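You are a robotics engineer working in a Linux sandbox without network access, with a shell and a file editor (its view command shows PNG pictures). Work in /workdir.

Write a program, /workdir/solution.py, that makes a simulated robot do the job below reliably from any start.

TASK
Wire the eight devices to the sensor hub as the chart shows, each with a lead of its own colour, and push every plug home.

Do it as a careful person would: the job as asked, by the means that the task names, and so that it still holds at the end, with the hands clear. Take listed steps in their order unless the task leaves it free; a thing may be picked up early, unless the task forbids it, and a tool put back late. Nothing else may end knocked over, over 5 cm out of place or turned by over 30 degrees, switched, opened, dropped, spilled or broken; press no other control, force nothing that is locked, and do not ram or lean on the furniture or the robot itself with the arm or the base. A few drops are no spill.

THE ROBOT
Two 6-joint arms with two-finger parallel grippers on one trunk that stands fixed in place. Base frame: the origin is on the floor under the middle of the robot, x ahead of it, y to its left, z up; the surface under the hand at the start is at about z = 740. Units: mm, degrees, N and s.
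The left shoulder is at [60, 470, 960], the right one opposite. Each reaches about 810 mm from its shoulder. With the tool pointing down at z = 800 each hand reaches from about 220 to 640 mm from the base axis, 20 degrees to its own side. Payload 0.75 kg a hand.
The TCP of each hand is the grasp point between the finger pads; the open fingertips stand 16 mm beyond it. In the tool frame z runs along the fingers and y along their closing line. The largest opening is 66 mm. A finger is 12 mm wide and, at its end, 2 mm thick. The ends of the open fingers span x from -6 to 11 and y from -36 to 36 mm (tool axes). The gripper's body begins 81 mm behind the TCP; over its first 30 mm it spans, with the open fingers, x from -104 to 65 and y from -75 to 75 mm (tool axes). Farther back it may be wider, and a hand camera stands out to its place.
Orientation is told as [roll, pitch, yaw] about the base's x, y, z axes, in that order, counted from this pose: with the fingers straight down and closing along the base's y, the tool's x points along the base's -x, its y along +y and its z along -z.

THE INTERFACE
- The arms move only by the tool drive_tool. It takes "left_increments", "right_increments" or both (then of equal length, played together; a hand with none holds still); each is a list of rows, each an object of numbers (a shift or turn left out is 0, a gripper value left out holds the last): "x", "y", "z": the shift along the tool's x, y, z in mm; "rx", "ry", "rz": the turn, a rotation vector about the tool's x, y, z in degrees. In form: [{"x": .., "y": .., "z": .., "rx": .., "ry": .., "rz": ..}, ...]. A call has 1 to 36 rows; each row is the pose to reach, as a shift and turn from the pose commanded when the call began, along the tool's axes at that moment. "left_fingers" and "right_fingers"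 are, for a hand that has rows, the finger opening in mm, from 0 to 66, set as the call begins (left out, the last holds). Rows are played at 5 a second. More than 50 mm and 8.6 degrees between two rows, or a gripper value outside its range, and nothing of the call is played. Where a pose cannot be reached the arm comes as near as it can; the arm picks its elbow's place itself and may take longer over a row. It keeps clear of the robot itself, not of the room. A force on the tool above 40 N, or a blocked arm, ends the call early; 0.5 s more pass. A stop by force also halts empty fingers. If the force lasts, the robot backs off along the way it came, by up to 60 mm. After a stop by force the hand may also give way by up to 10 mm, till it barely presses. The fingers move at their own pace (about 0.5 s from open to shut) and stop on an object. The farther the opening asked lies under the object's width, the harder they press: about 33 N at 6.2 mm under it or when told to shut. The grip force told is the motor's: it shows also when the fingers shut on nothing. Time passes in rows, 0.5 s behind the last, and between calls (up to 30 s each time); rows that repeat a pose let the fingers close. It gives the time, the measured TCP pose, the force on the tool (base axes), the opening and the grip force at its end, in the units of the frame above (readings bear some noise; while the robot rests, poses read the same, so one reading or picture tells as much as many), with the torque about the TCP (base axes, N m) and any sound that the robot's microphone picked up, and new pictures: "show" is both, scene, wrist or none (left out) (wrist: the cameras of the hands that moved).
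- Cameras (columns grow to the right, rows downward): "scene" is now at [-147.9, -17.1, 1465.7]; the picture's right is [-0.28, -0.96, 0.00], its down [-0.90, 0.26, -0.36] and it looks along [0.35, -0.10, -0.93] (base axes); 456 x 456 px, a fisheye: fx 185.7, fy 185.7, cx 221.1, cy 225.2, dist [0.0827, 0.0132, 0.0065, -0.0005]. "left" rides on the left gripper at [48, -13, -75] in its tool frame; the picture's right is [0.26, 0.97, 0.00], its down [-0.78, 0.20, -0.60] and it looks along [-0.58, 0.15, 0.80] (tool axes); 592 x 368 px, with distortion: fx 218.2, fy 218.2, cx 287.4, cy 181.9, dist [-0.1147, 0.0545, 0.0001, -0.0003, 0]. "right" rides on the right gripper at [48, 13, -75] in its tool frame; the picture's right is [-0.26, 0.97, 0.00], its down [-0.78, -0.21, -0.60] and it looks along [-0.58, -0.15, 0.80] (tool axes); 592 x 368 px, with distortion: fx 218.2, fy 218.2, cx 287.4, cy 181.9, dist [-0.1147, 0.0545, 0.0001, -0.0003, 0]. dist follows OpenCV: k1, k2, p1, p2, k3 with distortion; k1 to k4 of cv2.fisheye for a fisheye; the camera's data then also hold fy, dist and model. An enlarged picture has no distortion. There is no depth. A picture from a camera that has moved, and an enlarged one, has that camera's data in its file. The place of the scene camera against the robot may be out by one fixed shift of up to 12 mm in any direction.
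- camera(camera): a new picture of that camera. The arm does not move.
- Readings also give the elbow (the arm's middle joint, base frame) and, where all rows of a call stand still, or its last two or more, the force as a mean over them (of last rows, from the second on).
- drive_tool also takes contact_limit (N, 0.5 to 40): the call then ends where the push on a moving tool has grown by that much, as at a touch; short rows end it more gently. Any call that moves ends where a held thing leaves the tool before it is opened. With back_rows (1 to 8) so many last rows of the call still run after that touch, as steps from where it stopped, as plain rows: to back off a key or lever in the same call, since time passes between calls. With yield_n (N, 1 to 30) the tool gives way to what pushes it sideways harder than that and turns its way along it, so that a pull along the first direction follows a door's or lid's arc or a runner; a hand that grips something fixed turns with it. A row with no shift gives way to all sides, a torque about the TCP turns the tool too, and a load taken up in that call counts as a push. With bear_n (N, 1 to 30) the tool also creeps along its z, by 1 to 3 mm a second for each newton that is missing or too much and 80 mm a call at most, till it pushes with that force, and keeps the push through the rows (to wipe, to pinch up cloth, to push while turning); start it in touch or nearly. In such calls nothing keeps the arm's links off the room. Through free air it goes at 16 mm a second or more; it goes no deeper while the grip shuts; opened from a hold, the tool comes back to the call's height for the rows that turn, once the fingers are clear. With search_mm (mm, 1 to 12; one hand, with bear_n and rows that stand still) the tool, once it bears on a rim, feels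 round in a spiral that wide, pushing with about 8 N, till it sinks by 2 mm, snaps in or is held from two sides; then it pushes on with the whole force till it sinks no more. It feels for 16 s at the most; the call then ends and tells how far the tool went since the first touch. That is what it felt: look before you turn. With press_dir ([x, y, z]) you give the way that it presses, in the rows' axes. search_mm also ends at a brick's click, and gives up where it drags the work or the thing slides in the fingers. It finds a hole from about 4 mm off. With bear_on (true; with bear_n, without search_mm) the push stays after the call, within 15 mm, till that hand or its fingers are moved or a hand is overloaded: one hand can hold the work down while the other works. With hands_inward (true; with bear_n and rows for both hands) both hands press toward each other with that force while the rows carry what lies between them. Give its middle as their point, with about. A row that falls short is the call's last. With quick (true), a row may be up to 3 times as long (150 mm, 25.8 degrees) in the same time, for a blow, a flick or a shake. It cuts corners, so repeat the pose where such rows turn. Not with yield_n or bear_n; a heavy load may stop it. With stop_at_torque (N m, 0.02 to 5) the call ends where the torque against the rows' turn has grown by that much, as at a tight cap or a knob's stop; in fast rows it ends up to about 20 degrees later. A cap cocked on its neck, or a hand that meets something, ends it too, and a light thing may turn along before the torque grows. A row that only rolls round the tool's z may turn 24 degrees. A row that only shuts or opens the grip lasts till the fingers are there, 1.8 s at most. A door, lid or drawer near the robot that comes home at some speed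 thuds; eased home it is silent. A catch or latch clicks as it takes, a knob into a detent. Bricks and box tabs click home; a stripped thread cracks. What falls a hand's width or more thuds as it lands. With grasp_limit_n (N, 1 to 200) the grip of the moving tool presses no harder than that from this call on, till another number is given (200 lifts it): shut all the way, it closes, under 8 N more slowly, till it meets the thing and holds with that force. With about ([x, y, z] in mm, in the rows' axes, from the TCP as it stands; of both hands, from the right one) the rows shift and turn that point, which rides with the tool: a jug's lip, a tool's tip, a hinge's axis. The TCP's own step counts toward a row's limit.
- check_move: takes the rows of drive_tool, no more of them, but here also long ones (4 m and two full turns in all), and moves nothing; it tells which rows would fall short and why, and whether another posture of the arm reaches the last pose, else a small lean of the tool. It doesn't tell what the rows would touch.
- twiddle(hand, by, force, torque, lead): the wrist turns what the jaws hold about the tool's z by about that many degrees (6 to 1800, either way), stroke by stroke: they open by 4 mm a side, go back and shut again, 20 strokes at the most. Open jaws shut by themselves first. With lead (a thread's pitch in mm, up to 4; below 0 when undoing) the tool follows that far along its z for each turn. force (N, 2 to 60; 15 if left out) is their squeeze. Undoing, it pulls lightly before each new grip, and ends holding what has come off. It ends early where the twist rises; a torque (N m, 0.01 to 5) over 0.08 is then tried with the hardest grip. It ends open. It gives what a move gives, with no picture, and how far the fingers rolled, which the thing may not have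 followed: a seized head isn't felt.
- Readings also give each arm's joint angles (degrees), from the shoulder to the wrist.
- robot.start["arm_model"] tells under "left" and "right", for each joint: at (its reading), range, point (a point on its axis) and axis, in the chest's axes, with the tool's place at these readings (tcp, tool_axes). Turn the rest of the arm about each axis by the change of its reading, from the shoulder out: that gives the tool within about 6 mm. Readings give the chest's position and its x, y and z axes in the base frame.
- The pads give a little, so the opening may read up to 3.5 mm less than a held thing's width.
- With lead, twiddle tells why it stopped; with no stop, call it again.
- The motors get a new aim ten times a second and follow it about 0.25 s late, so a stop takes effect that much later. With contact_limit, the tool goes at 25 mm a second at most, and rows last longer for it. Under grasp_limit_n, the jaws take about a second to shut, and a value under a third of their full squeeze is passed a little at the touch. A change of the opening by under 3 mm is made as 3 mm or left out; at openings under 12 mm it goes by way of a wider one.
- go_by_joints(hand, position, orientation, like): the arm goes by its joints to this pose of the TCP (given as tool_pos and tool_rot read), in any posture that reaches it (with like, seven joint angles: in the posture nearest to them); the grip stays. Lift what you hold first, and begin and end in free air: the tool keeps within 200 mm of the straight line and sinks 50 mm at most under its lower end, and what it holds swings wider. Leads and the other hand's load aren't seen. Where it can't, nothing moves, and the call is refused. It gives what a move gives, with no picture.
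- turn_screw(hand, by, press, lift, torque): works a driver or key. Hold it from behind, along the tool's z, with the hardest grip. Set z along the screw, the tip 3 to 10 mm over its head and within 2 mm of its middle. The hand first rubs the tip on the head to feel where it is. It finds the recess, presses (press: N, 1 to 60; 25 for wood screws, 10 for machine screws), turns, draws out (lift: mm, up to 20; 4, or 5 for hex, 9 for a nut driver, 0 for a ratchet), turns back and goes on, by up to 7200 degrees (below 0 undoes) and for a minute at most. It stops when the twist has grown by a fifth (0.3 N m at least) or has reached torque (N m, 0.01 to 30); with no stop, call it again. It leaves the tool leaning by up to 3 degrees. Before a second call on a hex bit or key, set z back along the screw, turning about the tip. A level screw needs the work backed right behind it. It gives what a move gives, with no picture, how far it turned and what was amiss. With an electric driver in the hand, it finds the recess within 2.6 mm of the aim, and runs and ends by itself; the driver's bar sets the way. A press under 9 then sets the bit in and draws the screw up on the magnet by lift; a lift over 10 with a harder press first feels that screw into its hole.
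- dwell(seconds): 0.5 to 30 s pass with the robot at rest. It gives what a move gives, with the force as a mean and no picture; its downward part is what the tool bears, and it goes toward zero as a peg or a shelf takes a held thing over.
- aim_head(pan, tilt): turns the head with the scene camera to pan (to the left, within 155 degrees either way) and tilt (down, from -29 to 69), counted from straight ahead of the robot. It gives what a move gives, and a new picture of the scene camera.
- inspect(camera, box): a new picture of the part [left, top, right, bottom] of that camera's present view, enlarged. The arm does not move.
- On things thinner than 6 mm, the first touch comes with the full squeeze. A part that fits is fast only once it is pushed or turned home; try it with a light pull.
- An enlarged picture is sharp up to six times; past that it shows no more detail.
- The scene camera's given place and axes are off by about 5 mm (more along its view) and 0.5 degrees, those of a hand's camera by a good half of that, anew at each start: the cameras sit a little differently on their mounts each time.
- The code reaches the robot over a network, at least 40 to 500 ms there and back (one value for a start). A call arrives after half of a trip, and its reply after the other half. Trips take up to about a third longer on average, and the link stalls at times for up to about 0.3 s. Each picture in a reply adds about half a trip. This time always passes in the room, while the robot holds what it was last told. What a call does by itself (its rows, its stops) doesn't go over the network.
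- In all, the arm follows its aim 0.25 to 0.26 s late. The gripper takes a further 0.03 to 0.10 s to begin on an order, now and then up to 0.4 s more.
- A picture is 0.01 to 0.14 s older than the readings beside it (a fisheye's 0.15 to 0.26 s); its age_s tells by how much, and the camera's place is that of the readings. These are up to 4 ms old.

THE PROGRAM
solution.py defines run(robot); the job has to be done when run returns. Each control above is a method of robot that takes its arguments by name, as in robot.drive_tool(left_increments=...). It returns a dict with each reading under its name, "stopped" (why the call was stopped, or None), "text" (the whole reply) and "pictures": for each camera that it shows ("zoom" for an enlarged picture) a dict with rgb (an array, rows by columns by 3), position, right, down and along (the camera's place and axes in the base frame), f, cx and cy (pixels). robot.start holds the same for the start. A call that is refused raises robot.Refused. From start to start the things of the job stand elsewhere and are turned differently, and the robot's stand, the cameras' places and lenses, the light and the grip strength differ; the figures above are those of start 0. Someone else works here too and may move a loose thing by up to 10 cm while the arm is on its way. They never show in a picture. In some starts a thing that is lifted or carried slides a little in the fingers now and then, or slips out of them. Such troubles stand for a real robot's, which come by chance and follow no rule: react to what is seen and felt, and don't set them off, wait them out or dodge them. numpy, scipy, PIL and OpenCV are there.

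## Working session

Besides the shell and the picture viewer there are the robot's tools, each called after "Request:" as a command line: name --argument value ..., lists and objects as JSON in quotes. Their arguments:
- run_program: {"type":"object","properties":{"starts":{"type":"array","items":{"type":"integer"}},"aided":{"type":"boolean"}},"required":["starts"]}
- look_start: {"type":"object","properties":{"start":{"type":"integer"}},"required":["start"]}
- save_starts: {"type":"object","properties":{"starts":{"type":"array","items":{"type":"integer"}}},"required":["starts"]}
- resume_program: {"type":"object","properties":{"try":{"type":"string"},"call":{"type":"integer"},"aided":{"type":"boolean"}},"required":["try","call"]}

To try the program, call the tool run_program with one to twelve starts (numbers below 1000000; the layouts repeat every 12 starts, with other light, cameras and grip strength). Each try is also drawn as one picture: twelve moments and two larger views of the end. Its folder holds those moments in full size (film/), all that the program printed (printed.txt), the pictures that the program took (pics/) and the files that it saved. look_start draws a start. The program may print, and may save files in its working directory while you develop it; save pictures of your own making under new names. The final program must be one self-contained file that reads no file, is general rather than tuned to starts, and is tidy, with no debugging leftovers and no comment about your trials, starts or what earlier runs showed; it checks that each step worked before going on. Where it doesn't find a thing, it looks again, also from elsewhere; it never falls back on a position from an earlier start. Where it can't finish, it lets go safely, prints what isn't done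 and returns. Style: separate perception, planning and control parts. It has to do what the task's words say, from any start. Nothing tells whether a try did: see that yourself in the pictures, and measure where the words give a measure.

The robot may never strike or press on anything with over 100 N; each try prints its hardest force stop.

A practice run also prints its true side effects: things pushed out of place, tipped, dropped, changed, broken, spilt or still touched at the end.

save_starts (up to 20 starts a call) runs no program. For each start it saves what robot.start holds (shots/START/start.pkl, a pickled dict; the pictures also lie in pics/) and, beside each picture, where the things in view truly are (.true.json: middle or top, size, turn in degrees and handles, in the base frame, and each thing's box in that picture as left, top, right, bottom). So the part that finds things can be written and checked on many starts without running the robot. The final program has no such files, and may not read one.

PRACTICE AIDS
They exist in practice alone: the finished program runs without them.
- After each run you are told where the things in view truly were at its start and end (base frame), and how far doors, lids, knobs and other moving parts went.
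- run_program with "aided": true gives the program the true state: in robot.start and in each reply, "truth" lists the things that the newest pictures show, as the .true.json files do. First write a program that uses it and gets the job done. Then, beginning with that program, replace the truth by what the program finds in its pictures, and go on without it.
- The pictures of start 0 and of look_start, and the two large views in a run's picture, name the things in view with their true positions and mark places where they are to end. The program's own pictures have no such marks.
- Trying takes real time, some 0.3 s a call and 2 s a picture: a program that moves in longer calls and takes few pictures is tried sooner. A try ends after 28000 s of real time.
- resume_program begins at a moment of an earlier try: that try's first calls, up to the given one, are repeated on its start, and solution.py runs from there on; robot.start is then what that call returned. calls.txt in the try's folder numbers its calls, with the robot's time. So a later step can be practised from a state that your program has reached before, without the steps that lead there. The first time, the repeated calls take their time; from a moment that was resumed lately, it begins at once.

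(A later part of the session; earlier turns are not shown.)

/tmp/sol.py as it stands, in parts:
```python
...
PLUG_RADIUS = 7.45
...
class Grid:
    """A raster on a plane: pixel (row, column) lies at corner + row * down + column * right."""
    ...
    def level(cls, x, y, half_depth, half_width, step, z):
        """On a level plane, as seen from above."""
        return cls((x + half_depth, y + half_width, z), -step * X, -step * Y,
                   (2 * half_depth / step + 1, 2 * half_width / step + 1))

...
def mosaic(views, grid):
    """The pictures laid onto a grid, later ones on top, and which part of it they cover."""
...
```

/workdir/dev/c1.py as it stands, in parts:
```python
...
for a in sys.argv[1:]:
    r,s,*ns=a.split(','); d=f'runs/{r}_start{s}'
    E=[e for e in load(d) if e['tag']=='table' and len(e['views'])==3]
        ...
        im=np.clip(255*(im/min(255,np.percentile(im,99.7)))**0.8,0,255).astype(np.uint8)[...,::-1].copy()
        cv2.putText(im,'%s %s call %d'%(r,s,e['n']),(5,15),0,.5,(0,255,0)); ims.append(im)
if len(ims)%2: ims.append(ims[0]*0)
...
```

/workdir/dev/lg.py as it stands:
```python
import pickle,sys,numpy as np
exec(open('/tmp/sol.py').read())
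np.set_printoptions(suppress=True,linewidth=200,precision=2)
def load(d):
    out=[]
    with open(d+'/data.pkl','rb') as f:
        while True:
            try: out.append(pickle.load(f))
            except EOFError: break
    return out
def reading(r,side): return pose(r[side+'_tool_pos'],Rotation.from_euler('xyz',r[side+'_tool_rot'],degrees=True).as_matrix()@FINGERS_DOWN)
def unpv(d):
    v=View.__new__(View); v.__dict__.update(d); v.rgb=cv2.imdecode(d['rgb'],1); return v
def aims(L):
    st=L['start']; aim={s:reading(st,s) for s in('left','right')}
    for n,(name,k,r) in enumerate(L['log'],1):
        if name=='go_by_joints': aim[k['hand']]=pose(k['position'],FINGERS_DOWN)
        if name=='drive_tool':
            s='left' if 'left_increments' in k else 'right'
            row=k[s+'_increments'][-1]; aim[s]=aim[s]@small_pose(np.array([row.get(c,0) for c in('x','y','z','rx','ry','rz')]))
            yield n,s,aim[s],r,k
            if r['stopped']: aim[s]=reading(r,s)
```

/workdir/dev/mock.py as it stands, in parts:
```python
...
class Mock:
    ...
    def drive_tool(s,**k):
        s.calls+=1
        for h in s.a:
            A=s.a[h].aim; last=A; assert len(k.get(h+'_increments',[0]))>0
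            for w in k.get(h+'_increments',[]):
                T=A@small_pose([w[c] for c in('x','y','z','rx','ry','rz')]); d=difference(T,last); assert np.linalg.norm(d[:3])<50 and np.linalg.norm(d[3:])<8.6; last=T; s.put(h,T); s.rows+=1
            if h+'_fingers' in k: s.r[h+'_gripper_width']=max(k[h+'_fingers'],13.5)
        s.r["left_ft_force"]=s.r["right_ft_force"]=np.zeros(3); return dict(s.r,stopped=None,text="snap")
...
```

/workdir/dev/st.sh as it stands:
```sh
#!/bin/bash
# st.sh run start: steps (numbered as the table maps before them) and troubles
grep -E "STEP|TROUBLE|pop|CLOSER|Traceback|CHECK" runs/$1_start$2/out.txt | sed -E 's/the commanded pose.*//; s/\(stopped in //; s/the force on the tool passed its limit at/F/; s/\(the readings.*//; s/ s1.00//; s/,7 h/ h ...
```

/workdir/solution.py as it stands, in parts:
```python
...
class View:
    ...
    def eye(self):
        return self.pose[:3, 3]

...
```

View /tmp/m.png

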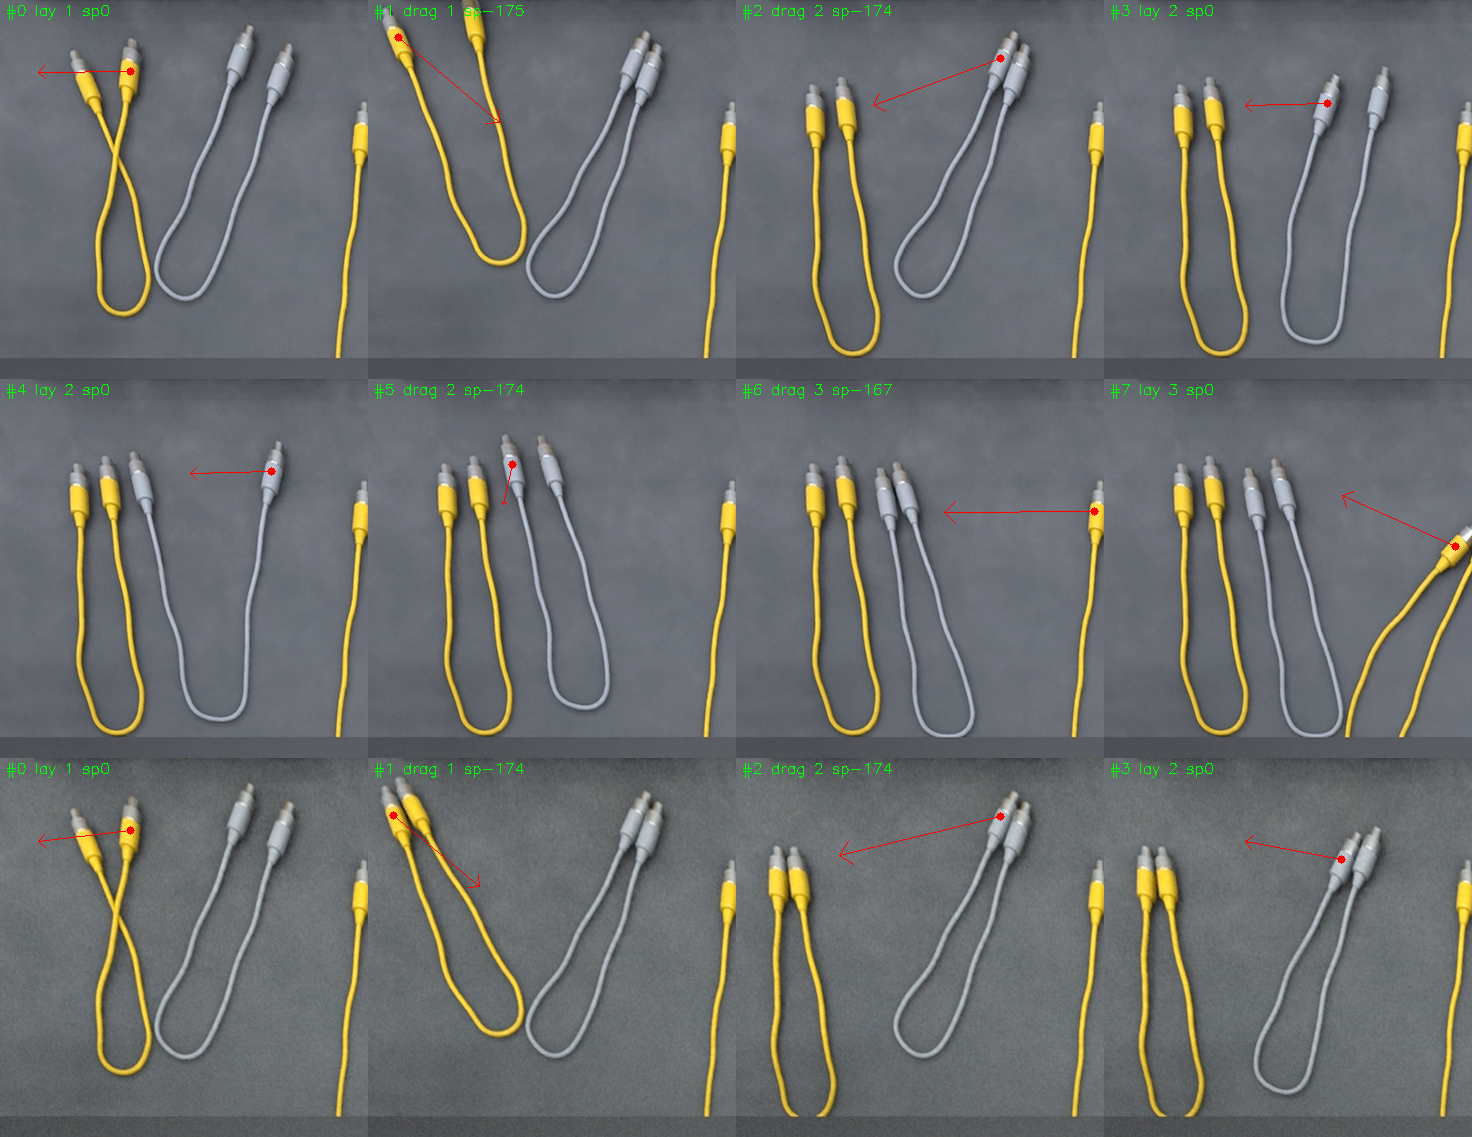

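```bash
cd /workdir; cp solution.py dev/solution_v7dev.py; sed -n '740,756p' runs/028_start70/calls.txt | cut -c1-150; cat > dev/rp.py <<'E'
# rp.py RUNDIR first last variant : writes a replay stub to solution.py
exec(open('dev/lg.py').read())
d,a,b=sys.argv[1],int(sys.argv[2]),int(sys.argv[3])
L=[e for e in load(d) if e['tag']=='log'][0]['log']
calls=[(n,k) for n,k,_ in L[a-1:b]]
open('solution.py','w').write('CALLS=%r\n'%calls+open(sys.argv[4]).read())
E
cat > dev/rp1.py <<'E'
import numpy as np, cv2
from scipy.spatial.transform import Rotation as R
def T(r):
    m=np.eye(4); m[:3,3]=[r.get(c,0) for c in 'xyz']; m[:3,:3]=R.from_rotvec([r.get('r'+c,0) for c in 'xyz'],degrees=True).as_matrix(); return m
def row(m): return dict(zip(('x','y','z','rx','ry','rz'),map(float,np.r_[m[:3,3],R.from_matrix(m[:3,:3]).as_rotvec(degrees=True)])))
def shot(robot,k):
    r=robot.inspect(camera='scene',box=[60,190,260,390]); cv2.imwrite('s%02d.png'%k,r['pictures']['zoom']['rgb'][...,::-1])
    for t in r.get('truth',[]):
        if t['name'].startswith('yellow') and t['centre'][1]>40 and t['centre'][0]<515: print(k,{a:b for a,b in t.items() if a in('name','centre','yaw','tilt','top_z','corners')})
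def run(robot):
    shot(robot,0)
    for n,k in CALLS[:-1]: getattr(robot,n)(**k)
    shot(robot,1)
    rows=CALLS[-1][1]['left_increments']; print(len(rows)); base=np.eye(4)
    for j in range(0,len(rows),2):
        part=[T(r) for r in rows[j:j+2]]
        robot.drive_tool(left_increments=[row(np.linalg.inv(base)@m) for m in part]); base=part[-1]; shot(robot,2+j//2)
E
python dev/rp.py runs/028_start70 743 753 dev/rp1.py; python -c "
exec(open('solution.py').read())
print([(n,len(k.get('left_increments',[]))) for n,k in CALLS])"; python - <<'E'
exec(open('/workdir/dev/lg.py').read())
L=[e for e in load('/workdir/runs/028_start70') if e['tag']=='log'][0]['log']
print([k for n,k,_ in L[738:742]])
E
```

```text
740 1149.1 s inspect
741 1149.2 s inspect
742 1149.3 s inspect
743 1155.4 s drive_tool
744 1155.5 s inspect
745 1157.1 s drive_tool
746 1158.1 s drive_tool
747 1159.1 s drive_tool
748 1160.1 s drive_tool
749 1161.0 s drive_tool
750 1162.0 s drive_tool
751 1163.4 s drive_tool
752 1165.3 s drive_tool
753 1170.1 s drive_tool
754 1170.2 s inspect
755 1171.6 s drive_tool
756 1172.6 s drive_tool
[('drive_tool', 12), ('inspect', 0), ('drive_tool', 3), ('drive_tool', 2), ('drive_tool', 2), ('drive_tool', 2), ('drive_tool', 2), ('drive_tool', 2), ('drive_tool', 3), ('drive_tool', 6), ('drive_tool', 21)]
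[{'left_increments': [{'x': 16.354146312667353, 'y': 20.65510667066883, 'z': -34.5915442452216, 'rx': -0.3494485312184019, 'ry': 4.486240495450626, 'rz': 0.46863638698237436}, {'x': 32.70829262533482, 'y': 41.310213341337686, 'z': -69.1830884904432, 'rx': -0.6988970624368038, 'ry': 8.972480990901248, 'rz': 0.9372727739647485}, {'x': 49.06243893800206, 'y': 61.96532001200646, 'z': -103.77463273566491, 'rx': -1.0483455936552062, 'ry': 13.458721486351873, 'rz': 1.4059091609471228}, {'x': 65.41658525066953, 'y': 82.62042668267534, 'z': -138.3661769808865, 'rx': -1.3977941248736085, 'ry': 17.9449619818025, 'rz': 1.8745455479294977}, {'x': 81.770731563337, 'y': 103.27553335334417, 'z': -172.957721226108, 'rx': -1.747242656092011, 'ry': 22.431202477253127, 'rz': 2.3431819349118728}, {'x': 98.12487787600435, 'y': 123.930640024013, 'z': -207.5492654713297, 'rx': -2.0966911873104124, 'ry': 26.91744297270375, 'rz': 2.811818321894246}, {'x': 114.4790241886717, 'y': 144.58574669468183, 'z': -242.1408097165513, 'rx': -2.4461397185288143, 'ry': 31.403683468154377, 'rz': 3.2804547088766207}, {'x': 130.83317050133917, 'y': 165.24085336535066, 'z': -276.7323539617729, 'rx': -2.795588249747216, 'ry': 35.889923963604986, 'rz': 3.749091095858995}]}, {'camera': 'scene', 'box': [112, 211, 192, 276]}, {'camera': 'scene', 'box': [256, 211, 335, 276]}, {'camera': 'scene', 'box': [183, 211, 266, 276]}]
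```

```bash
cd /workdir; sed -i 's/box=\[60,190,260,390\]/box=[105,180,235,290]/' dev/rp1.py; python dev/rp.py runs/028_start70 743 753 dev/rp1.py
```

```text
(no output)
```

Request:
resume_program --try "028_start70" --call 742 --aided true

```text
start 70: the program ran to its end; ended at 1174 s after 34 calls; force stops 0; side effects: io pluga is still touched; picture: runs/030_start70/film.png
truly, at the start (base frame, mm): yellow lead middle [349.0, 358.0, 745.0]; yellow plug middle [463.0, 386.0, 748.0], turned 112.0 degrees; yellow plug middle [474.0, 348.0, 747.0], turned 83.0 degrees; grey lead middle [362.0, 276.0, 743.0]; grey plug middle [488.0, 248.0, 747.0], turned -110.0 degrees; grey plug middle [471.0, 213.0, 747.0], turned -110.0 degrees; yellow lead middle [288.0, 130.0, 743.0]; yellow plug middle [417.0, 139.0, 747.0], turned -96.0 degrees; yellow plug middle [413.0, 94.0, 747.0], turned -96.0 degrees; grey lead middle [303.0, 61.0, 743.0]; grey plug middle [428.0, 45.0, 747.0], turned -108.0 degrees; grey plug middle [414.0, 1.0, 747.0], turned -108.0 degrees; grey lead middle [271.0, -98.0, 743.0]; grey plug middle [393.0, -58.0, 747.0], turned -82.0 degrees; grey plug middle [399.0, -104.0, 747.0], turned -82.0 degrees; yellow lead middle [369.0, -162.0, 743.0]
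truly, at the end (base frame, mm): yellow lead middle [373.0, 159.0, 757.0]; yellow plug middle [503.0, 62.0, 780.0], turned 90.0 degrees; yellow plug middle [419.0, 334.0, 747.0], turned 157.0 degrees; grey lead middle [456.0, 145.0, 782.0]; grey plug middle [528.0, -11.0, 782.0], turned -93.0 degrees; grey plug middle [528.0, 304.0, 783.0], turned -87.0 degrees; yellow lead middle [444.0, 113.0, 771.0]; yellow plug middle [529.0, 235.0, 782.0], turned -90.0 degrees; yellow plug middle [528.0, -47.0, 782.0], turned -93.0 degrees; grey lead middle [407.0, 132.0, 759.0]; grey plug middle [529.0, 165.0, 782.0], turned -90.0 degrees; grey plug middle [528.0, 97.0, 781.0], turned -92.0 degrees; grey lead middle [422.0, -100.0, 761.0]; grey plug middle [528.0, 24.0, 781.0], turned -89.0 degrees; grey plug middle [528.0, -225.0, 782.0], turned -91.0 degrees; yellow lead middle [406.0, -224.0, 762.0]
 106.0, 808.0]], 'top_z': 816.0}
8 {'name': 'yellow plug', 'centre': [458.0, 86.0, 816.0], 'yaw': 91.0, 'tilt': 90}
8 {'name': 'yellow plug', 'centre': [426.0, 411.0, 748.0], 'yaw': 162.0, 'tilt': 91}
8 {'name': 'yellow lead', 'centre': [443.0, 113.0, 774.0], 'corners': [[502.0, -46.0, 782.0], [503.0, 235.0, 782.0], [427.0, 218.0, 745.0], [468.0, -34.0, 779.0]], 'top_z': 799.0}
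9 {'name': 'yellow lead', 'centre': [379.0, 205.0, 762.0], 'corners': [[444.0, 59.0, 799.0], [417.0, 381.0, 747.0], [417.0, 381.0, 747.0], [406.0, 72.0, 797.0]], 'top_z': 799.0}
9 {'name': 'yellow plug', 'centre': [470.0, 59.0, 799.0], 'yaw': 90.0, 'tilt': 90}
9 {'name': 'yellow plug', 'centre': [425.0, 406.0, 748.0], 'yaw': 162.0, 'tilt': 91}
9 {'name': 'yellow lead', 'centre': [443.0, 113.0, 774.0], 'corners': [[502.0, -46.0, 782.0], [503.0, 235.0, 782.0], [427.0, 218.0, 745.0], [468.0, -34.0, 779.0]], 'top_z': 799.0}
10 {'name': 'yellow lead', 'centre': [368.0, 161.0, 757.0], 'corners': [[470.0, 61.0, 781.0], [409.0, 311.0, 747.0], [303.0, 163.0, 742.0], [322.0, 119.0, 754.0]], 'top_z': 782.0}
10 {'name': 'yellow plug', 'centre': [496.0, 62.0, 781.0], 'yaw': 90.0, 'tilt': 90}
10 {'name': 'yellow plug', 'centre': [419.0, 334.0, 747.0], 'yaw': 157.0, 'tilt': 91}
10 {'name': 'yellow lead', 'centre': [444.0, 113.0, 772.0], 'corners': [[502.0, -46.0, 782.0], [503.0, 235.0, 782.0], [426.0, 219.0, 745.0], [469.0, -34.0, 778.0]], 'top_z': 795.0}
11 {'name': 'yellow lead', 'centre': [373.0, 159.0, 756.0], 'corners': [[477.0, 62.0, 780.0], [409.0, 311.0, 747.0], [307.0, 159.0, 742.0], [319.0, 121.0, 752.0]], 'top_z': 781.0}
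11 {'name': 'yellow plug', 'centre': [503.0, 62.0, 780.0], 'yaw': 90.0, 'tilt': 90}
11 {'name': 'yellow plug', 'centre': [419.0, 334.0, 747.0], 'yaw': 157.0, 'tilt': 91}
11 {'name': 'yellow lead', 'centre': [444.0, 113.0, 771.0], 'corners': [[502.0, -46.0, 782.0], [503.0, 235.0, 782.0], [426.0, 219.0, 745.0], [469.0, -34.0, 777.0]], 'top_z': 795.0}
12 {'name': 'yellow lead', 'centre': [373.0, 159.0, 757.0], 'corners': [[477.0, 62.0, 780.0], [409.0, 311.0, 747.0], [308.0, 159.0, 742.0], [319.0, 121.0, 752.0]], 'top_z': 781.0}
12 {'name': 'yellow plug', 'centre': [503.0, 62.0, 780.0], 'yaw': 90.0, 'tilt': 90}
12 {'name': 'yellow plug', 'centre': [419.0, 334.0, 747.0], 'yaw': 157.0, 'tilt': 91}
12 {'name': 'yellow lead', 'centre': [444.0, 113.0, 771.0], 'corners': [[502.0, -46.0, 782.0], [503.0, 235.0, 782.0], [426.0, 219.0, 745.0], [469.0, -35.0, 777.0]], 'top_z': 795.0}
```

```bash
cd /workdir; cut -c1-210 runs/030_start70/printed.txt | grep -v "top_z': 79[0-9].0}$" | head -50; python - <<'E'
import cv2,numpy as np,glob
ims=[cv2.resize(cv2.imread(f),(370,313)) for f in sorted(glob.glob('runs/030_start70/s*.png'))][1:13]
cv2.imwrite('/tmp/m.png',np.vstack([np.hstack(ims[i:i+4]) for i in (0,4,8)]))
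E
```

```text
0 {'name': 'yellow lead', 'centre': [313.0, 407.0, 745.0], 'corners': [[411.0, 402.0, 747.0], [410.0, 423.0, 747.0], [229.0, 417.0, 742.0], [229.0, 386.0, 742.0]], 'top_z': 748.0}
0 {'name': 'yellow plug', 'centre': [437.0, 404.0, 747.0], 'yaw': 96.0, 'tilt': 91}
0 {'name': 'yellow plug', 'centre': [436.0, 423.0, 748.0], 'yaw': 88.0, 'tilt': 91}
1 {'name': 'yellow lead', 'centre': [307.0, 407.0, 768.0], 'corners': [[392.0, 397.0, 820.0], [411.0, 427.0, 747.0], [226.0, 413.0, 742.0], [227.0, 387.0, 749.0]], 'top_z': 820.0}
1 {'name': 'yellow plug', 'centre': [417.0, 400.0, 820.0], 'yaw': 97.0, 'tilt': 90}
1 {'name': 'yellow plug', 'centre': [436.0, 427.0, 747.0], 'yaw': 89.0, 'tilt': 91}
21
2 {'name': 'yellow lead', 'centre': [311.0, 388.0, 770.0], 'corners': [[399.0, 373.0, 826.0], [412.0, 424.0, 747.0], [233.0, 392.0, 742.0], [234.0, 363.0, 753.0]], 'top_z': 826.0}
2 {'name': 'yellow plug', 'centre': [424.0, 376.0, 826.0], 'yaw': 97.0, 'tilt': 91}
2 {'name': 'yellow plug', 'centre': [437.0, 426.0, 747.0], 'yaw': 96.0, 'tilt': 91}
3 {'name': 'yellow lead', 'centre': [315.0, 361.0, 770.0], 'corners': [[403.0, 325.0, 825.0], [413.0, 421.0, 747.0], [236.0, 362.0, 743.0], [241.0, 334.0, 757.0]], 'top_z': 825.0}
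3 {'name': 'yellow plug', 'centre': [428.0, 328.0, 825.0], 'yaw': 96.0, 'tilt': 91}
3 {'name': 'yellow plug', 'centre': [438.0, 427.0, 747.0], 'yaw': 105.0, 'tilt': 91}
4 {'name': 'yellow lead', 'centre': [323.0, 336.0, 769.0], 'corners': [[411.0, 277.0, 823.0], [415.0, 420.0, 747.0], [253.0, 346.0, 742.0], [249.0, 312.0, 754.0]], 'top_z': 823.0}
4 {'name': 'yellow plug', 'centre': [437.0, 279.0, 823.0], 'yaw': 95.0, 'tilt': 91}
4 {'name': 'yellow plug', 'centre': [439.0, 429.0, 747.0], 'yaw': 111.0, 'tilt': 91}
5 {'name': 'yellow lead', 'centre': [333.0, 308.0, 770.0], 'corners': [[416.0, 229.0, 823.0], [417.0, 418.0, 747.0], [265.0, 316.0, 742.0], [265.0, 282.0, 755.0]], 'top_z': 823.0}
5 {'name': 'yellow plug', 'centre': [442.0, 231.0, 823.0], 'yaw': 94.0, 'tilt': 90}
5 {'name': 'yellow plug', 'centre': [439.0, 432.0, 747.0], 'yaw': 123.0, 'tilt': 91}
6 {'name': 'yellow lead', 'centre': [344.0, 283.0, 769.0], 'corners': [[420.0, 180.0, 822.0], [420.0, 417.0, 747.0], [289.0, 297.0, 742.0], [285.0, 255.0, 758.0]], 'top_z': 822.0}
6 {'name': 'yellow plug', 'centre': [446.0, 182.0, 822.0], 'yaw': 93.0, 'tilt': 90}
6 {'name': 'yellow plug', 'centre': [438.0, 435.0, 747.0], 'yaw': 134.0, 'tilt': 91}
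7 {'name': 'yellow lead', 'centre': [360.0, 258.0, 768.0], 'corners': [[427.0, 134.0, 820.0], [422.0, 414.0, 747.0], [422.0, 414.0, 747.0], [367.0, 158.0, 807.0]], 'top_z': 820.0}
7 {'name': 'yellow plug', 'centre': [453.0, 134.0, 820.0], 'yaw': 91.0, 'tilt': 90}
7 {'name': 'yellow plug', 'centre': [436.0, 436.0, 748.0], 'yaw': 148.0, 'tilt': 91}
8 {'name': 'yellow lead', 'centre': [369.0, 219.0, 767.0], 'corners': [[433.0, 85.0, 816.0], [418.0, 387.0, 747.0], [418.0, 387.0, 747.0], [381.0, 106.0, 808.0]], 'top_z': 816.0}
8 {'name': 'yellow plug', 'centre': [458.0, 86.0, 816.0], 'yaw': 91.0, 'tilt': 90}
8 {'name': 'yellow plug', 'centre': [426.0, 411.0, 748.0], 'yaw': 162.0, 'tilt': 91}
9 {'name': 'yellow plug', 'centre': [470.0, 59.0, 799.0], 'yaw': 90.0, 'tilt': 90}
9 {'name': 'yellow plug', 'centre': [425.0, 406.0, 748.0], 'yaw': 162.0, 'tilt': 91}
10 {'name': 'yellow lead', 'centre': [368.0, 161.0, 757.0], 'corners': [[470.0, 61.0, 781.0], [409.0, 311.0, 747.0], [303.0, 163.0, 742.0], [322.0, 119.0, 754.0]], 'top_z': 782.0}
10 {'name': 'yellow plug', 'centre': [496.0, 62.0, 781.0], 'yaw': 90.0, 'tilt': 90}
10 {'name': 'yellow plug', 'centre': [419.0, 334.0, 747.0], 'yaw': 157.0, 'tilt': 91}
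11 {'name': 'yellow lead', 'centre': [373.0, 159.0, 756.0], 'corners': [[477.0, 62.0, 780.0], [409.0, 311.0, 747.0], [307.0, 159.0, 742.0], [319.0, 121.0, 752.0]], 'top_z': 781.0}
11 {'name': 'yellow plug', 'centre': [503.0, 62.0, 780.0], 'yaw': 90.0, 'tilt': 90}
11 {'name': 'yellow plug', 'centre': [419.0, 334.0, 747.0], 'yaw': 157.0, 'tilt': 91}
12 {'name': 'yellow lead', 'centre': [373.0, 159.0, 757.0], 'corners': [[477.0, 62.0, 780.0], [409.0, 311.0, 747.0], [308.0, 159.0, 742.0], [319.0, 121.0, 752.0]], 'top_z': 781.0}
12 {'name': 'yellow plug', 'centre': [503.0, 62.0, 780.0], 'yaw': 90.0, 'tilt': 90}
12 {'name': 'yellow plug', 'centre': [419.0, 334.0, 747.0], 'yaw': 157.0, 'tilt': 91}
```

View /tmp/m.png

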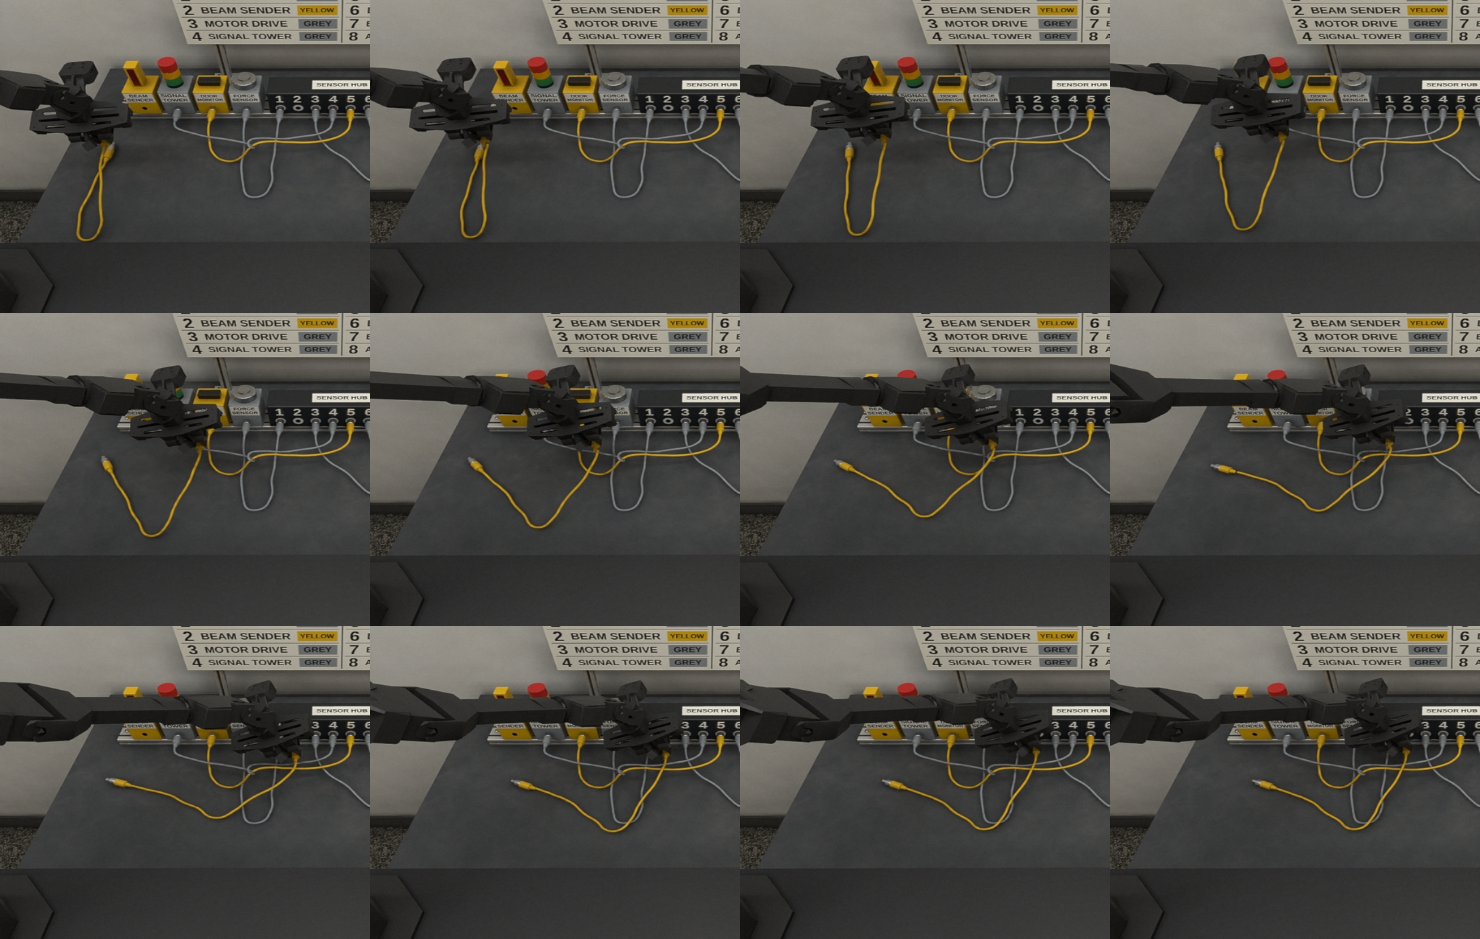

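```bash
cd /workdir; cat > dev/rp2.py <<'E'
import numpy as np, cv2
def shot(robot,k):
    r=robot.inspect(camera='scene',box=[105,180,235,290]); cv2.imwrite('s%02d.png'%k,r['pictures']['zoom']['rgb'][...,::-1])
    print(k,[(t['centre'],t['yaw']) for t in r.get('truth',[]) if t['name']=='yellow plug' and t['centre'][1]>40 and t['centre'][0]<515])
def run(robot):
    for j,(n,k) in enumerate(CALLS):
        getattr(robot,n)(**k)
        if j>=10 and n!='inspect': shot(robot,j-10)
E
python dev/rp.py runs/028_start70 743 766 dev/rp2.py
```

```text
(no output)
```

Request:
resume_program --try "028_start70" --call 742 --aided true

```text
start 70: the program ran to its end; ended at 1186 s after 37 calls; force stops 0; side effects: none; picture: runs/031_start70/film.png
truly, at the start (base frame, mm): yellow lead middle [349.0, 358.0, 745.0]; yellow plug middle [463.0, 386.0, 748.0], turned 112.0 degrees; yellow plug middle [474.0, 348.0, 747.0], turned 83.0 degrees; grey lead middle [362.0, 276.0, 743.0]; grey plug middle [488.0, 248.0, 747.0], turned -110.0 degrees; grey plug middle [471.0, 213.0, 747.0], turned -110.0 degrees; yellow lead middle [288.0, 130.0, 743.0]; yellow plug middle [417.0, 139.0, 747.0], turned -96.0 degrees; yellow plug middle [413.0, 94.0, 747.0], turned -96.0 degrees; grey lead middle [303.0, 61.0, 743.0]; grey plug middle [428.0, 45.0, 747.0], turned -108.0 degrees; grey plug middle [414.0, 1.0, 747.0], turned -108.0 degrees; grey lead middle [271.0, -98.0, 743.0]; grey plug middle [393.0, -58.0, 747.0], turned -82.0 degrees; grey plug middle [399.0, -104.0, 747.0], turned -82.0 degrees; yellow lead middle [369.0, -162.0, 743.0]
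truly, at the end (base frame, mm): yellow lead middle [312.0, 100.0, 763.0]; yellow plug middle [528.0, 61.0, 783.0], turned 89.0 degrees; grey lead middle [455.0, 145.0, 784.0]; grey plug middle [528.0, -11.0, 782.0], turned -93.0 degrees; grey plug middle [528.0, 304.0, 783.0], turned -87.0 degrees; yellow lead middle [444.0, 113.0, 772.0]; yellow plug middle [529.0, 235.0, 782.0], turned -90.0 degrees; yellow plug middle [528.0, -47.0, 782.0], turned -93.0 degrees; grey lead middle [407.0, 132.0, 759.0]; grey plug middle [529.0, 165.0, 782.0], turned -90.0 degrees; grey plug middle [528.0, 97.0, 781.0], turned -92.0 degrees; grey lead middle [422.0, -100.0, 761.0]; grey plug middle [528.0, 24.0, 781.0], turned -89.0 degrees; grey plug middle [528.0, -225.0, 782.0], turned -91.0 degrees; yellow lead middle [406.0, -224.0, 762.0]; yellow plug middle [528.0, -156.0, 782.0], turned -90.0 degrees
0 [([503.0, 61.0, 780.0], 91.0)]
2 [([507.0, 61.0, 782.0], 90.0)]
3 [([511.0, 60.0, 783.0], 90.0)]
4 []
5 []
6 []
7 []
8 []
9 []
10 []
11 []
12 []
13 []
```

```bash
cd /workdir; python - <<'E'
import cv2,numpy as np,glob
ims=[cv2.resize(cv2.imread(f),(370,313)) for f in sorted(glob.glob('runs/031_start70/s*.png'))][:12]
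cv2.imwrite('/tmp/m.png',np.vstack([np.hstack(ims[i:i+4]) for i in (0,4,8)]))
E
```

```text
(no output)
```

View /tmp/m.png

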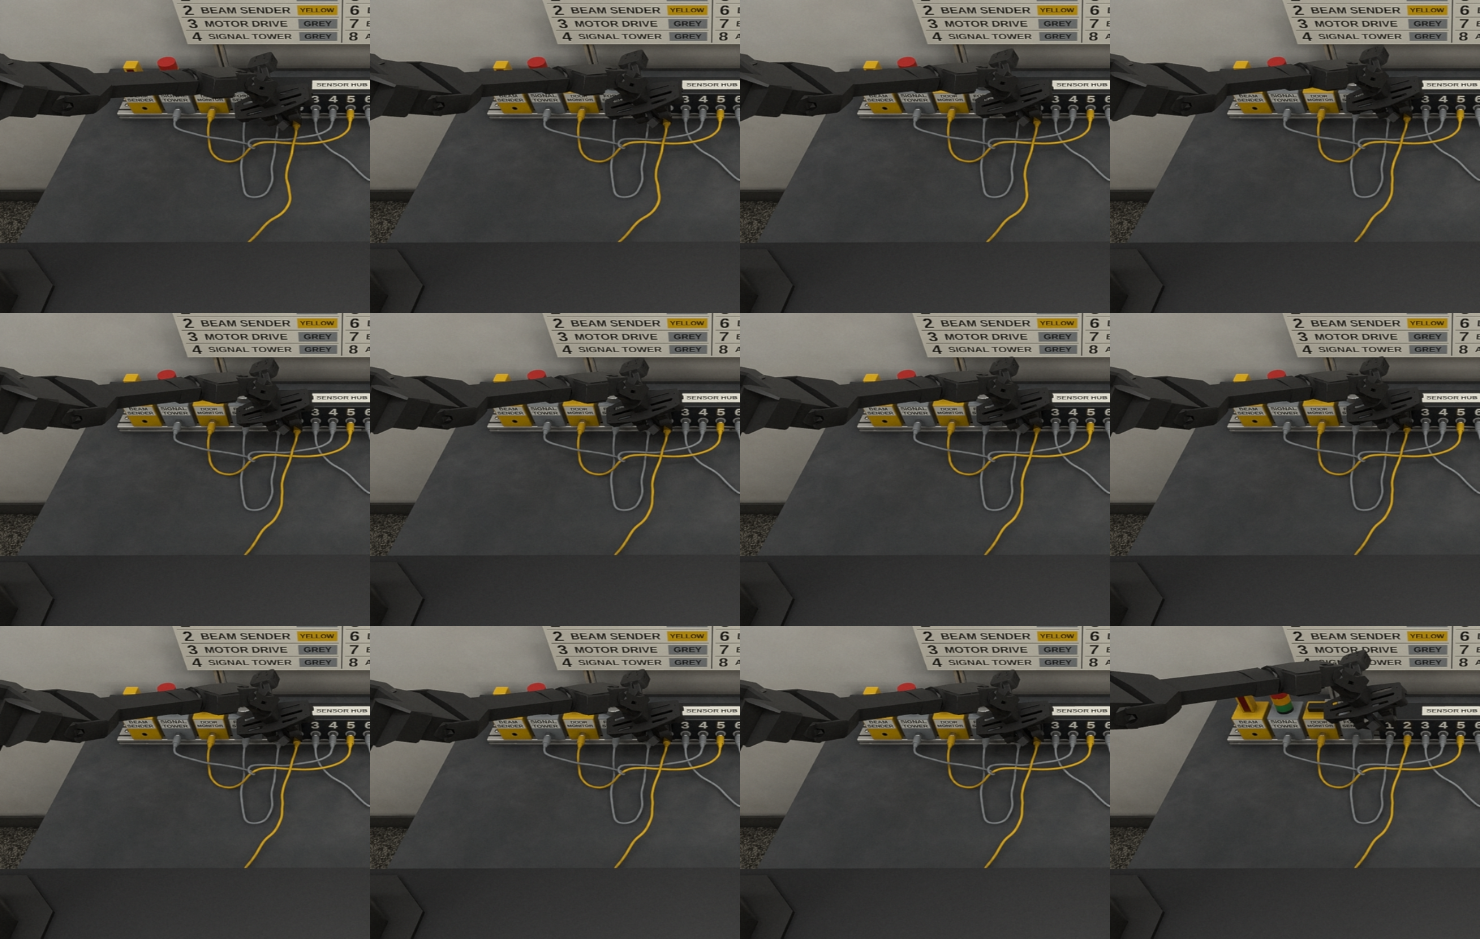

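```bash
cd /workdir; cat > dev/rp3.py <<'E'
import numpy as np, cv2
from scipy.spatial.transform import Rotation as R
def V(r): return np.array([r.get(c,0) for c in ('x','y','z','rx','ry','rz')])
def T(v):
    m=np.eye(4); m[:3,3]=v[:3]; m[:3,:3]=R.from_rotvec(v[3:],degrees=True).as_matrix(); return m
def row(m): return dict(zip(('x','y','z','rx','ry','rz'),map(float,np.r_[m[:3,3],R.from_matrix(m[:3,:3]).as_rotvec(degrees=True)])))
def shot(robot,k):
    r=robot.inspect(camera='scene',box=[105,180,235,290]); cv2.imwrite('s%02d.png'%k,r['pictures']['zoom']['rgb'][...,::-1])
    print(k,[(t['centre'],t['yaw']) for t in r.get('truth',[]) if t['name']=='yellow plug' and t['centre'][1]>40 and t['centre'][0]<515])
def run(robot):
    for n,k in CALLS[:-1]:
        if n!='inspect': getattr(robot,n)(**k)
    P=np.array([np.zeros(6)]+[V(r) for r in CALLS[-1][1]['left_increments']])
    t=np.arange(STEP,len(P)-1+1e-6,STEP); Q=[T(np.array([np.interp(s,np.arange(len(P)),P[:,c]) for c in range(6)])) for s in t]
    base=np.eye(4)
    for j in range(0,len(Q),36):
        part=Q[j:j+36]; robot.drive_tool(left_increments=[row(np.linalg.inv(base)@m) for m in part]); base=part[-1]
    shot(robot,0); robot.dwell(seconds=2); shot(robot,1)
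STEP=0.6
E
python dev/rp.py runs/028_start70 743 753 dev/rp3.py
```

```text
(no output)
```

Request:
resume_program --try "028_start70" --call 742 --aided true

```text
start 70: the program ran to its end; ended at 1172 s after 13 calls; force stops 0; side effects: io pluga is still touched; picture: runs/032_start70/film.png
truly, at the start (base frame, mm): yellow lead middle [349.0, 358.0, 745.0]; yellow plug middle [463.0, 386.0, 748.0], turned 112.0 degrees; yellow plug middle [474.0, 348.0, 747.0], turned 83.0 degrees; grey lead middle [362.0, 276.0, 743.0]; grey plug middle [488.0, 248.0, 747.0], turned -110.0 degrees; grey plug middle [471.0, 213.0, 747.0], turned -110.0 degrees; yellow lead middle [288.0, 130.0, 743.0]; yellow plug middle [417.0, 139.0, 747.0], turned -96.0 degrees; yellow plug middle [413.0, 94.0, 747.0], turned -96.0 degrees; grey lead middle [303.0, 61.0, 743.0]; grey plug middle [428.0, 45.0, 747.0], turned -108.0 degrees; grey plug middle [414.0, 1.0, 747.0], turned -108.0 degrees; grey lead middle [271.0, -98.0, 743.0]; grey plug middle [393.0, -58.0, 747.0], turned -82.0 degrees; grey plug middle [399.0, -104.0, 747.0], turned -82.0 degrees; yellow lead middle [369.0, -162.0, 743.0]
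truly, at the end (base frame, mm): yellow lead middle [389.0, 163.0, 756.0]; yellow plug middle [501.0, 63.0, 779.0], turned 91.0 degrees; yellow plug middle [479.0, 313.0, 747.0], turned 139.0 degrees; grey lead middle [456.0, 145.0, 782.0]; grey plug middle [528.0, -11.0, 782.0], turned -93.0 degrees; grey plug middle [528.0, 304.0, 783.0], turned -87.0 degrees; yellow lead middle [444.0, 113.0, 771.0]; yellow plug middle [529.0, 235.0, 782.0], turned -90.0 degrees; yellow plug middle [528.0, -47.0, 782.0], turned -93.0 degrees; grey lead middle [407.0, 132.0, 759.0]; grey plug middle [528.0, 97.0, 781.0], turned -92.0 degrees; grey lead middle [422.0, -100.0, 760.0]; grey plug middle [528.0, 24.0, 781.0], turned -89.0 degrees; grey plug middle [528.0, -225.0, 782.0], turned -91.0 degrees; yellow lead middle [406.0, -224.0, 762.0]; yellow plug middle [528.0, -156.0, 782.0], turned -90.0 degrees
0 [([500.0, 63.0, 779.0], 91.0), ([479.0, 313.0, 748.0], 139.0)]
1 [([501.0, 63.0, 779.0], 91.0), ([479.0, 313.0, 747.0], 139.0)]
```

```bash
cd /workdir; ls runs/031_start70/film runs/032_start70/film; python - <<'E'
exec(open('solution.py').read())
P=np.array([V(r) for r in CALLS[-1][1]['left_increments']]); print(np.linalg.norm(np.diff(P[:,:3],axis=0),axis=1).round())
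E
```

```text
runs/031_start70/film:
00_1149s.png
01_1149s.png
02_1149s.png
03_1149s.png
04_1149s.png
05_1149s.png
06_1186s.png
07_1186s.png
08_1186s.png
09_1186s.png
10_1186s.png
11_1186s.png

runs/032_start70/film:
00_1149s.png
01_1149s.png
02_1149s.png
03_1149s.png
04_1149s.png
05_1149s.png
06_1172s.png
07_1172s.png
08_1172s.png
09_1172s.png
10_1172s.png
11_1172s.png
[24. 24. 24. 24. 24. 24. 24. 24. 24. 24. 24. 24. 24. 24. 20. 20. 11.  8.
  0.  0.]
```

```bash
cd /workdir; cat > dev/c4.py <<'E'
# c4.py RUN,START,N,YC ... : close maps
exec(open('dev/lg.py').read())
ims=[]
for a in sys.argv[1:]:
    r,s,n,yc=a.split(','); d=f'runs/{r}_start{s}'
    E=[e for e in load(d) if e['tag']=='table' and len(e['views'])==3]
    e=[e for e in E if e['n']<=int(n)][-1]
    g=Grid.level(-175,float(yc),155,130,0.4,PLUG_RADIUS)
    im=mosaic([unpv(v) for v in e['views']],g)[0]
    im=np.clip(255*(im/min(255,np.percentile(im,99.7)))**0.8,0,255).astype(np.uint8)[...,::-1].copy()
    cv2.putText(im,'%s %s call %d'%(r,s,e['n']),(5,15),0,.5,(0,255,0)); ims.append(im)
cv2.imwrite('/tmp/m.png',np.hstack(ims))
E
python dev/c4.py 028,71,48,360 025,59,48,360; for a in "024 47" "025 59" "026 59" "023 47" "022 47"; do echo $a; bash dev/st.sh $a | head -8 | cut -c1-110; done
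```

```text
024 47
#0 48 lay 2 L(-72,284 h-21 s0.82) -> (-60,368 h-5) spot -9 draw 0 l18 r0/0 hz 0.0 c3.3
#1 66 lay 1 L(-60,402 h-0 s0.85) -> (-90,480 h24) spot -9 draw 0 l18 r0/0 hz 0.0 c4.4
#2 84 drag 1 L(-92,494 h21 s0.80) -> (-121,475 h-10) spot -167 draw 0 l0 r0/0 hz 0.0 c0.6
#3 101 drag 3 L(-68,164 h-20 s0.89) -> (-100,227 h1) spot -175 draw 0 l0 r0/0 hz 0.0 c0.0
#4 118 drag 3 L(-106,173 h-21 s0.89) -> (-117,243 h-18) spot -173 draw 0 l0 r0/0 hz 0.0 c0.0
#5 135 lay 3 L(-129,168 h-40 s0.76) -> (-90,272 h-2) l10 r0/0 hz 0.3 c1.4
#6 153 lay 3 L(-126,140 h-30 s0.88) -> (-100,236 h-2) l10 r0/0 hz 0.0 c0.3
#7 172 lay 3 L(-86,252 h-1 s0.85) -> (-80,272 h-0) l18 r0/0 hz 0.0 c1.4
025 59
#0 48 drag 1 L(-58,410 h11 s0.85) -> (-110,399 h-18) spot -149 draw 0 l0 r0/0 hz 1.2 c2.7
     56 TROUBLE the fingers missed a plug
#1 63 drag 2 L(-104,245 h-31 s0.83) -> (-117,332 h4) spot -151 draw 0 l0 r0/0 hz 0.0 c1.5
     71 TROUBLE the fingers missed a plug
#2 78 drag 1 L(-146,530 h61 s0.62) -> (-137,515 h26) spot -142 draw 0 l0 r0/0 hz 0.0 c2.0
#3 95 lay 2 L(-122,341 h-29 s0.78) -> (-100,368 h-25) l10 r0/0 hz 0.0 c0.4
#4 115 lay 2 L(-168,299 h-40 s0.83) -> (-140,324 h-35) l10 r0/0 hz 0.0 c0.4
#5 133 drag 3 L(-70,164 h-20 s0.90) -> (-92,286 h-0) spot -175 draw 0 l0 r0/0 hz 0.0 c0.0
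026 59
#0 48 drag 1 L(-58,410 h11 s0.85) -> (-102,432 h-4) spot -150 draw 0 l0 r0/0 hz 0.4 c1.9
     55 TROUBLE the fingers missed a plug
#1 62 lay 1 L(-44,320 h-18 s0.80) -> (-110,480 h50) spot -44 draw 0 l10 r0/0 hz 0.0 c3.9
#2 81 drag 1 L(-104,474 h38 s0.80) -> (-129,399 h-16) spot -166 draw 0 l0 r0/0 hz 0.2 c0.7
#3 102 drag 2 L(-82,245 h-59 s0.79) -> (-118,397 h-1) spot -174 draw 0 l0 r0/0 hz 0.0 c0.0
#4 123 lay 1 L(-104,419 h-12 s0.74) -> (-100,480 h3) l10 r0/0 hz 0.0 c1.4
#5 141 drag 3 L(-70,164 h-20 s0.90) -> (-92,286 h-0) spot -176 draw 0 l0 r0/0 hz 0.0 c0.0
#6 159 lay 2 L(-108,377 h1 s0.80) -> (-110,428 h13) l10 r0/0 hz 0.7 c2.1
023 47
     74 TROUBLE the fingers landed on something
022 47
```

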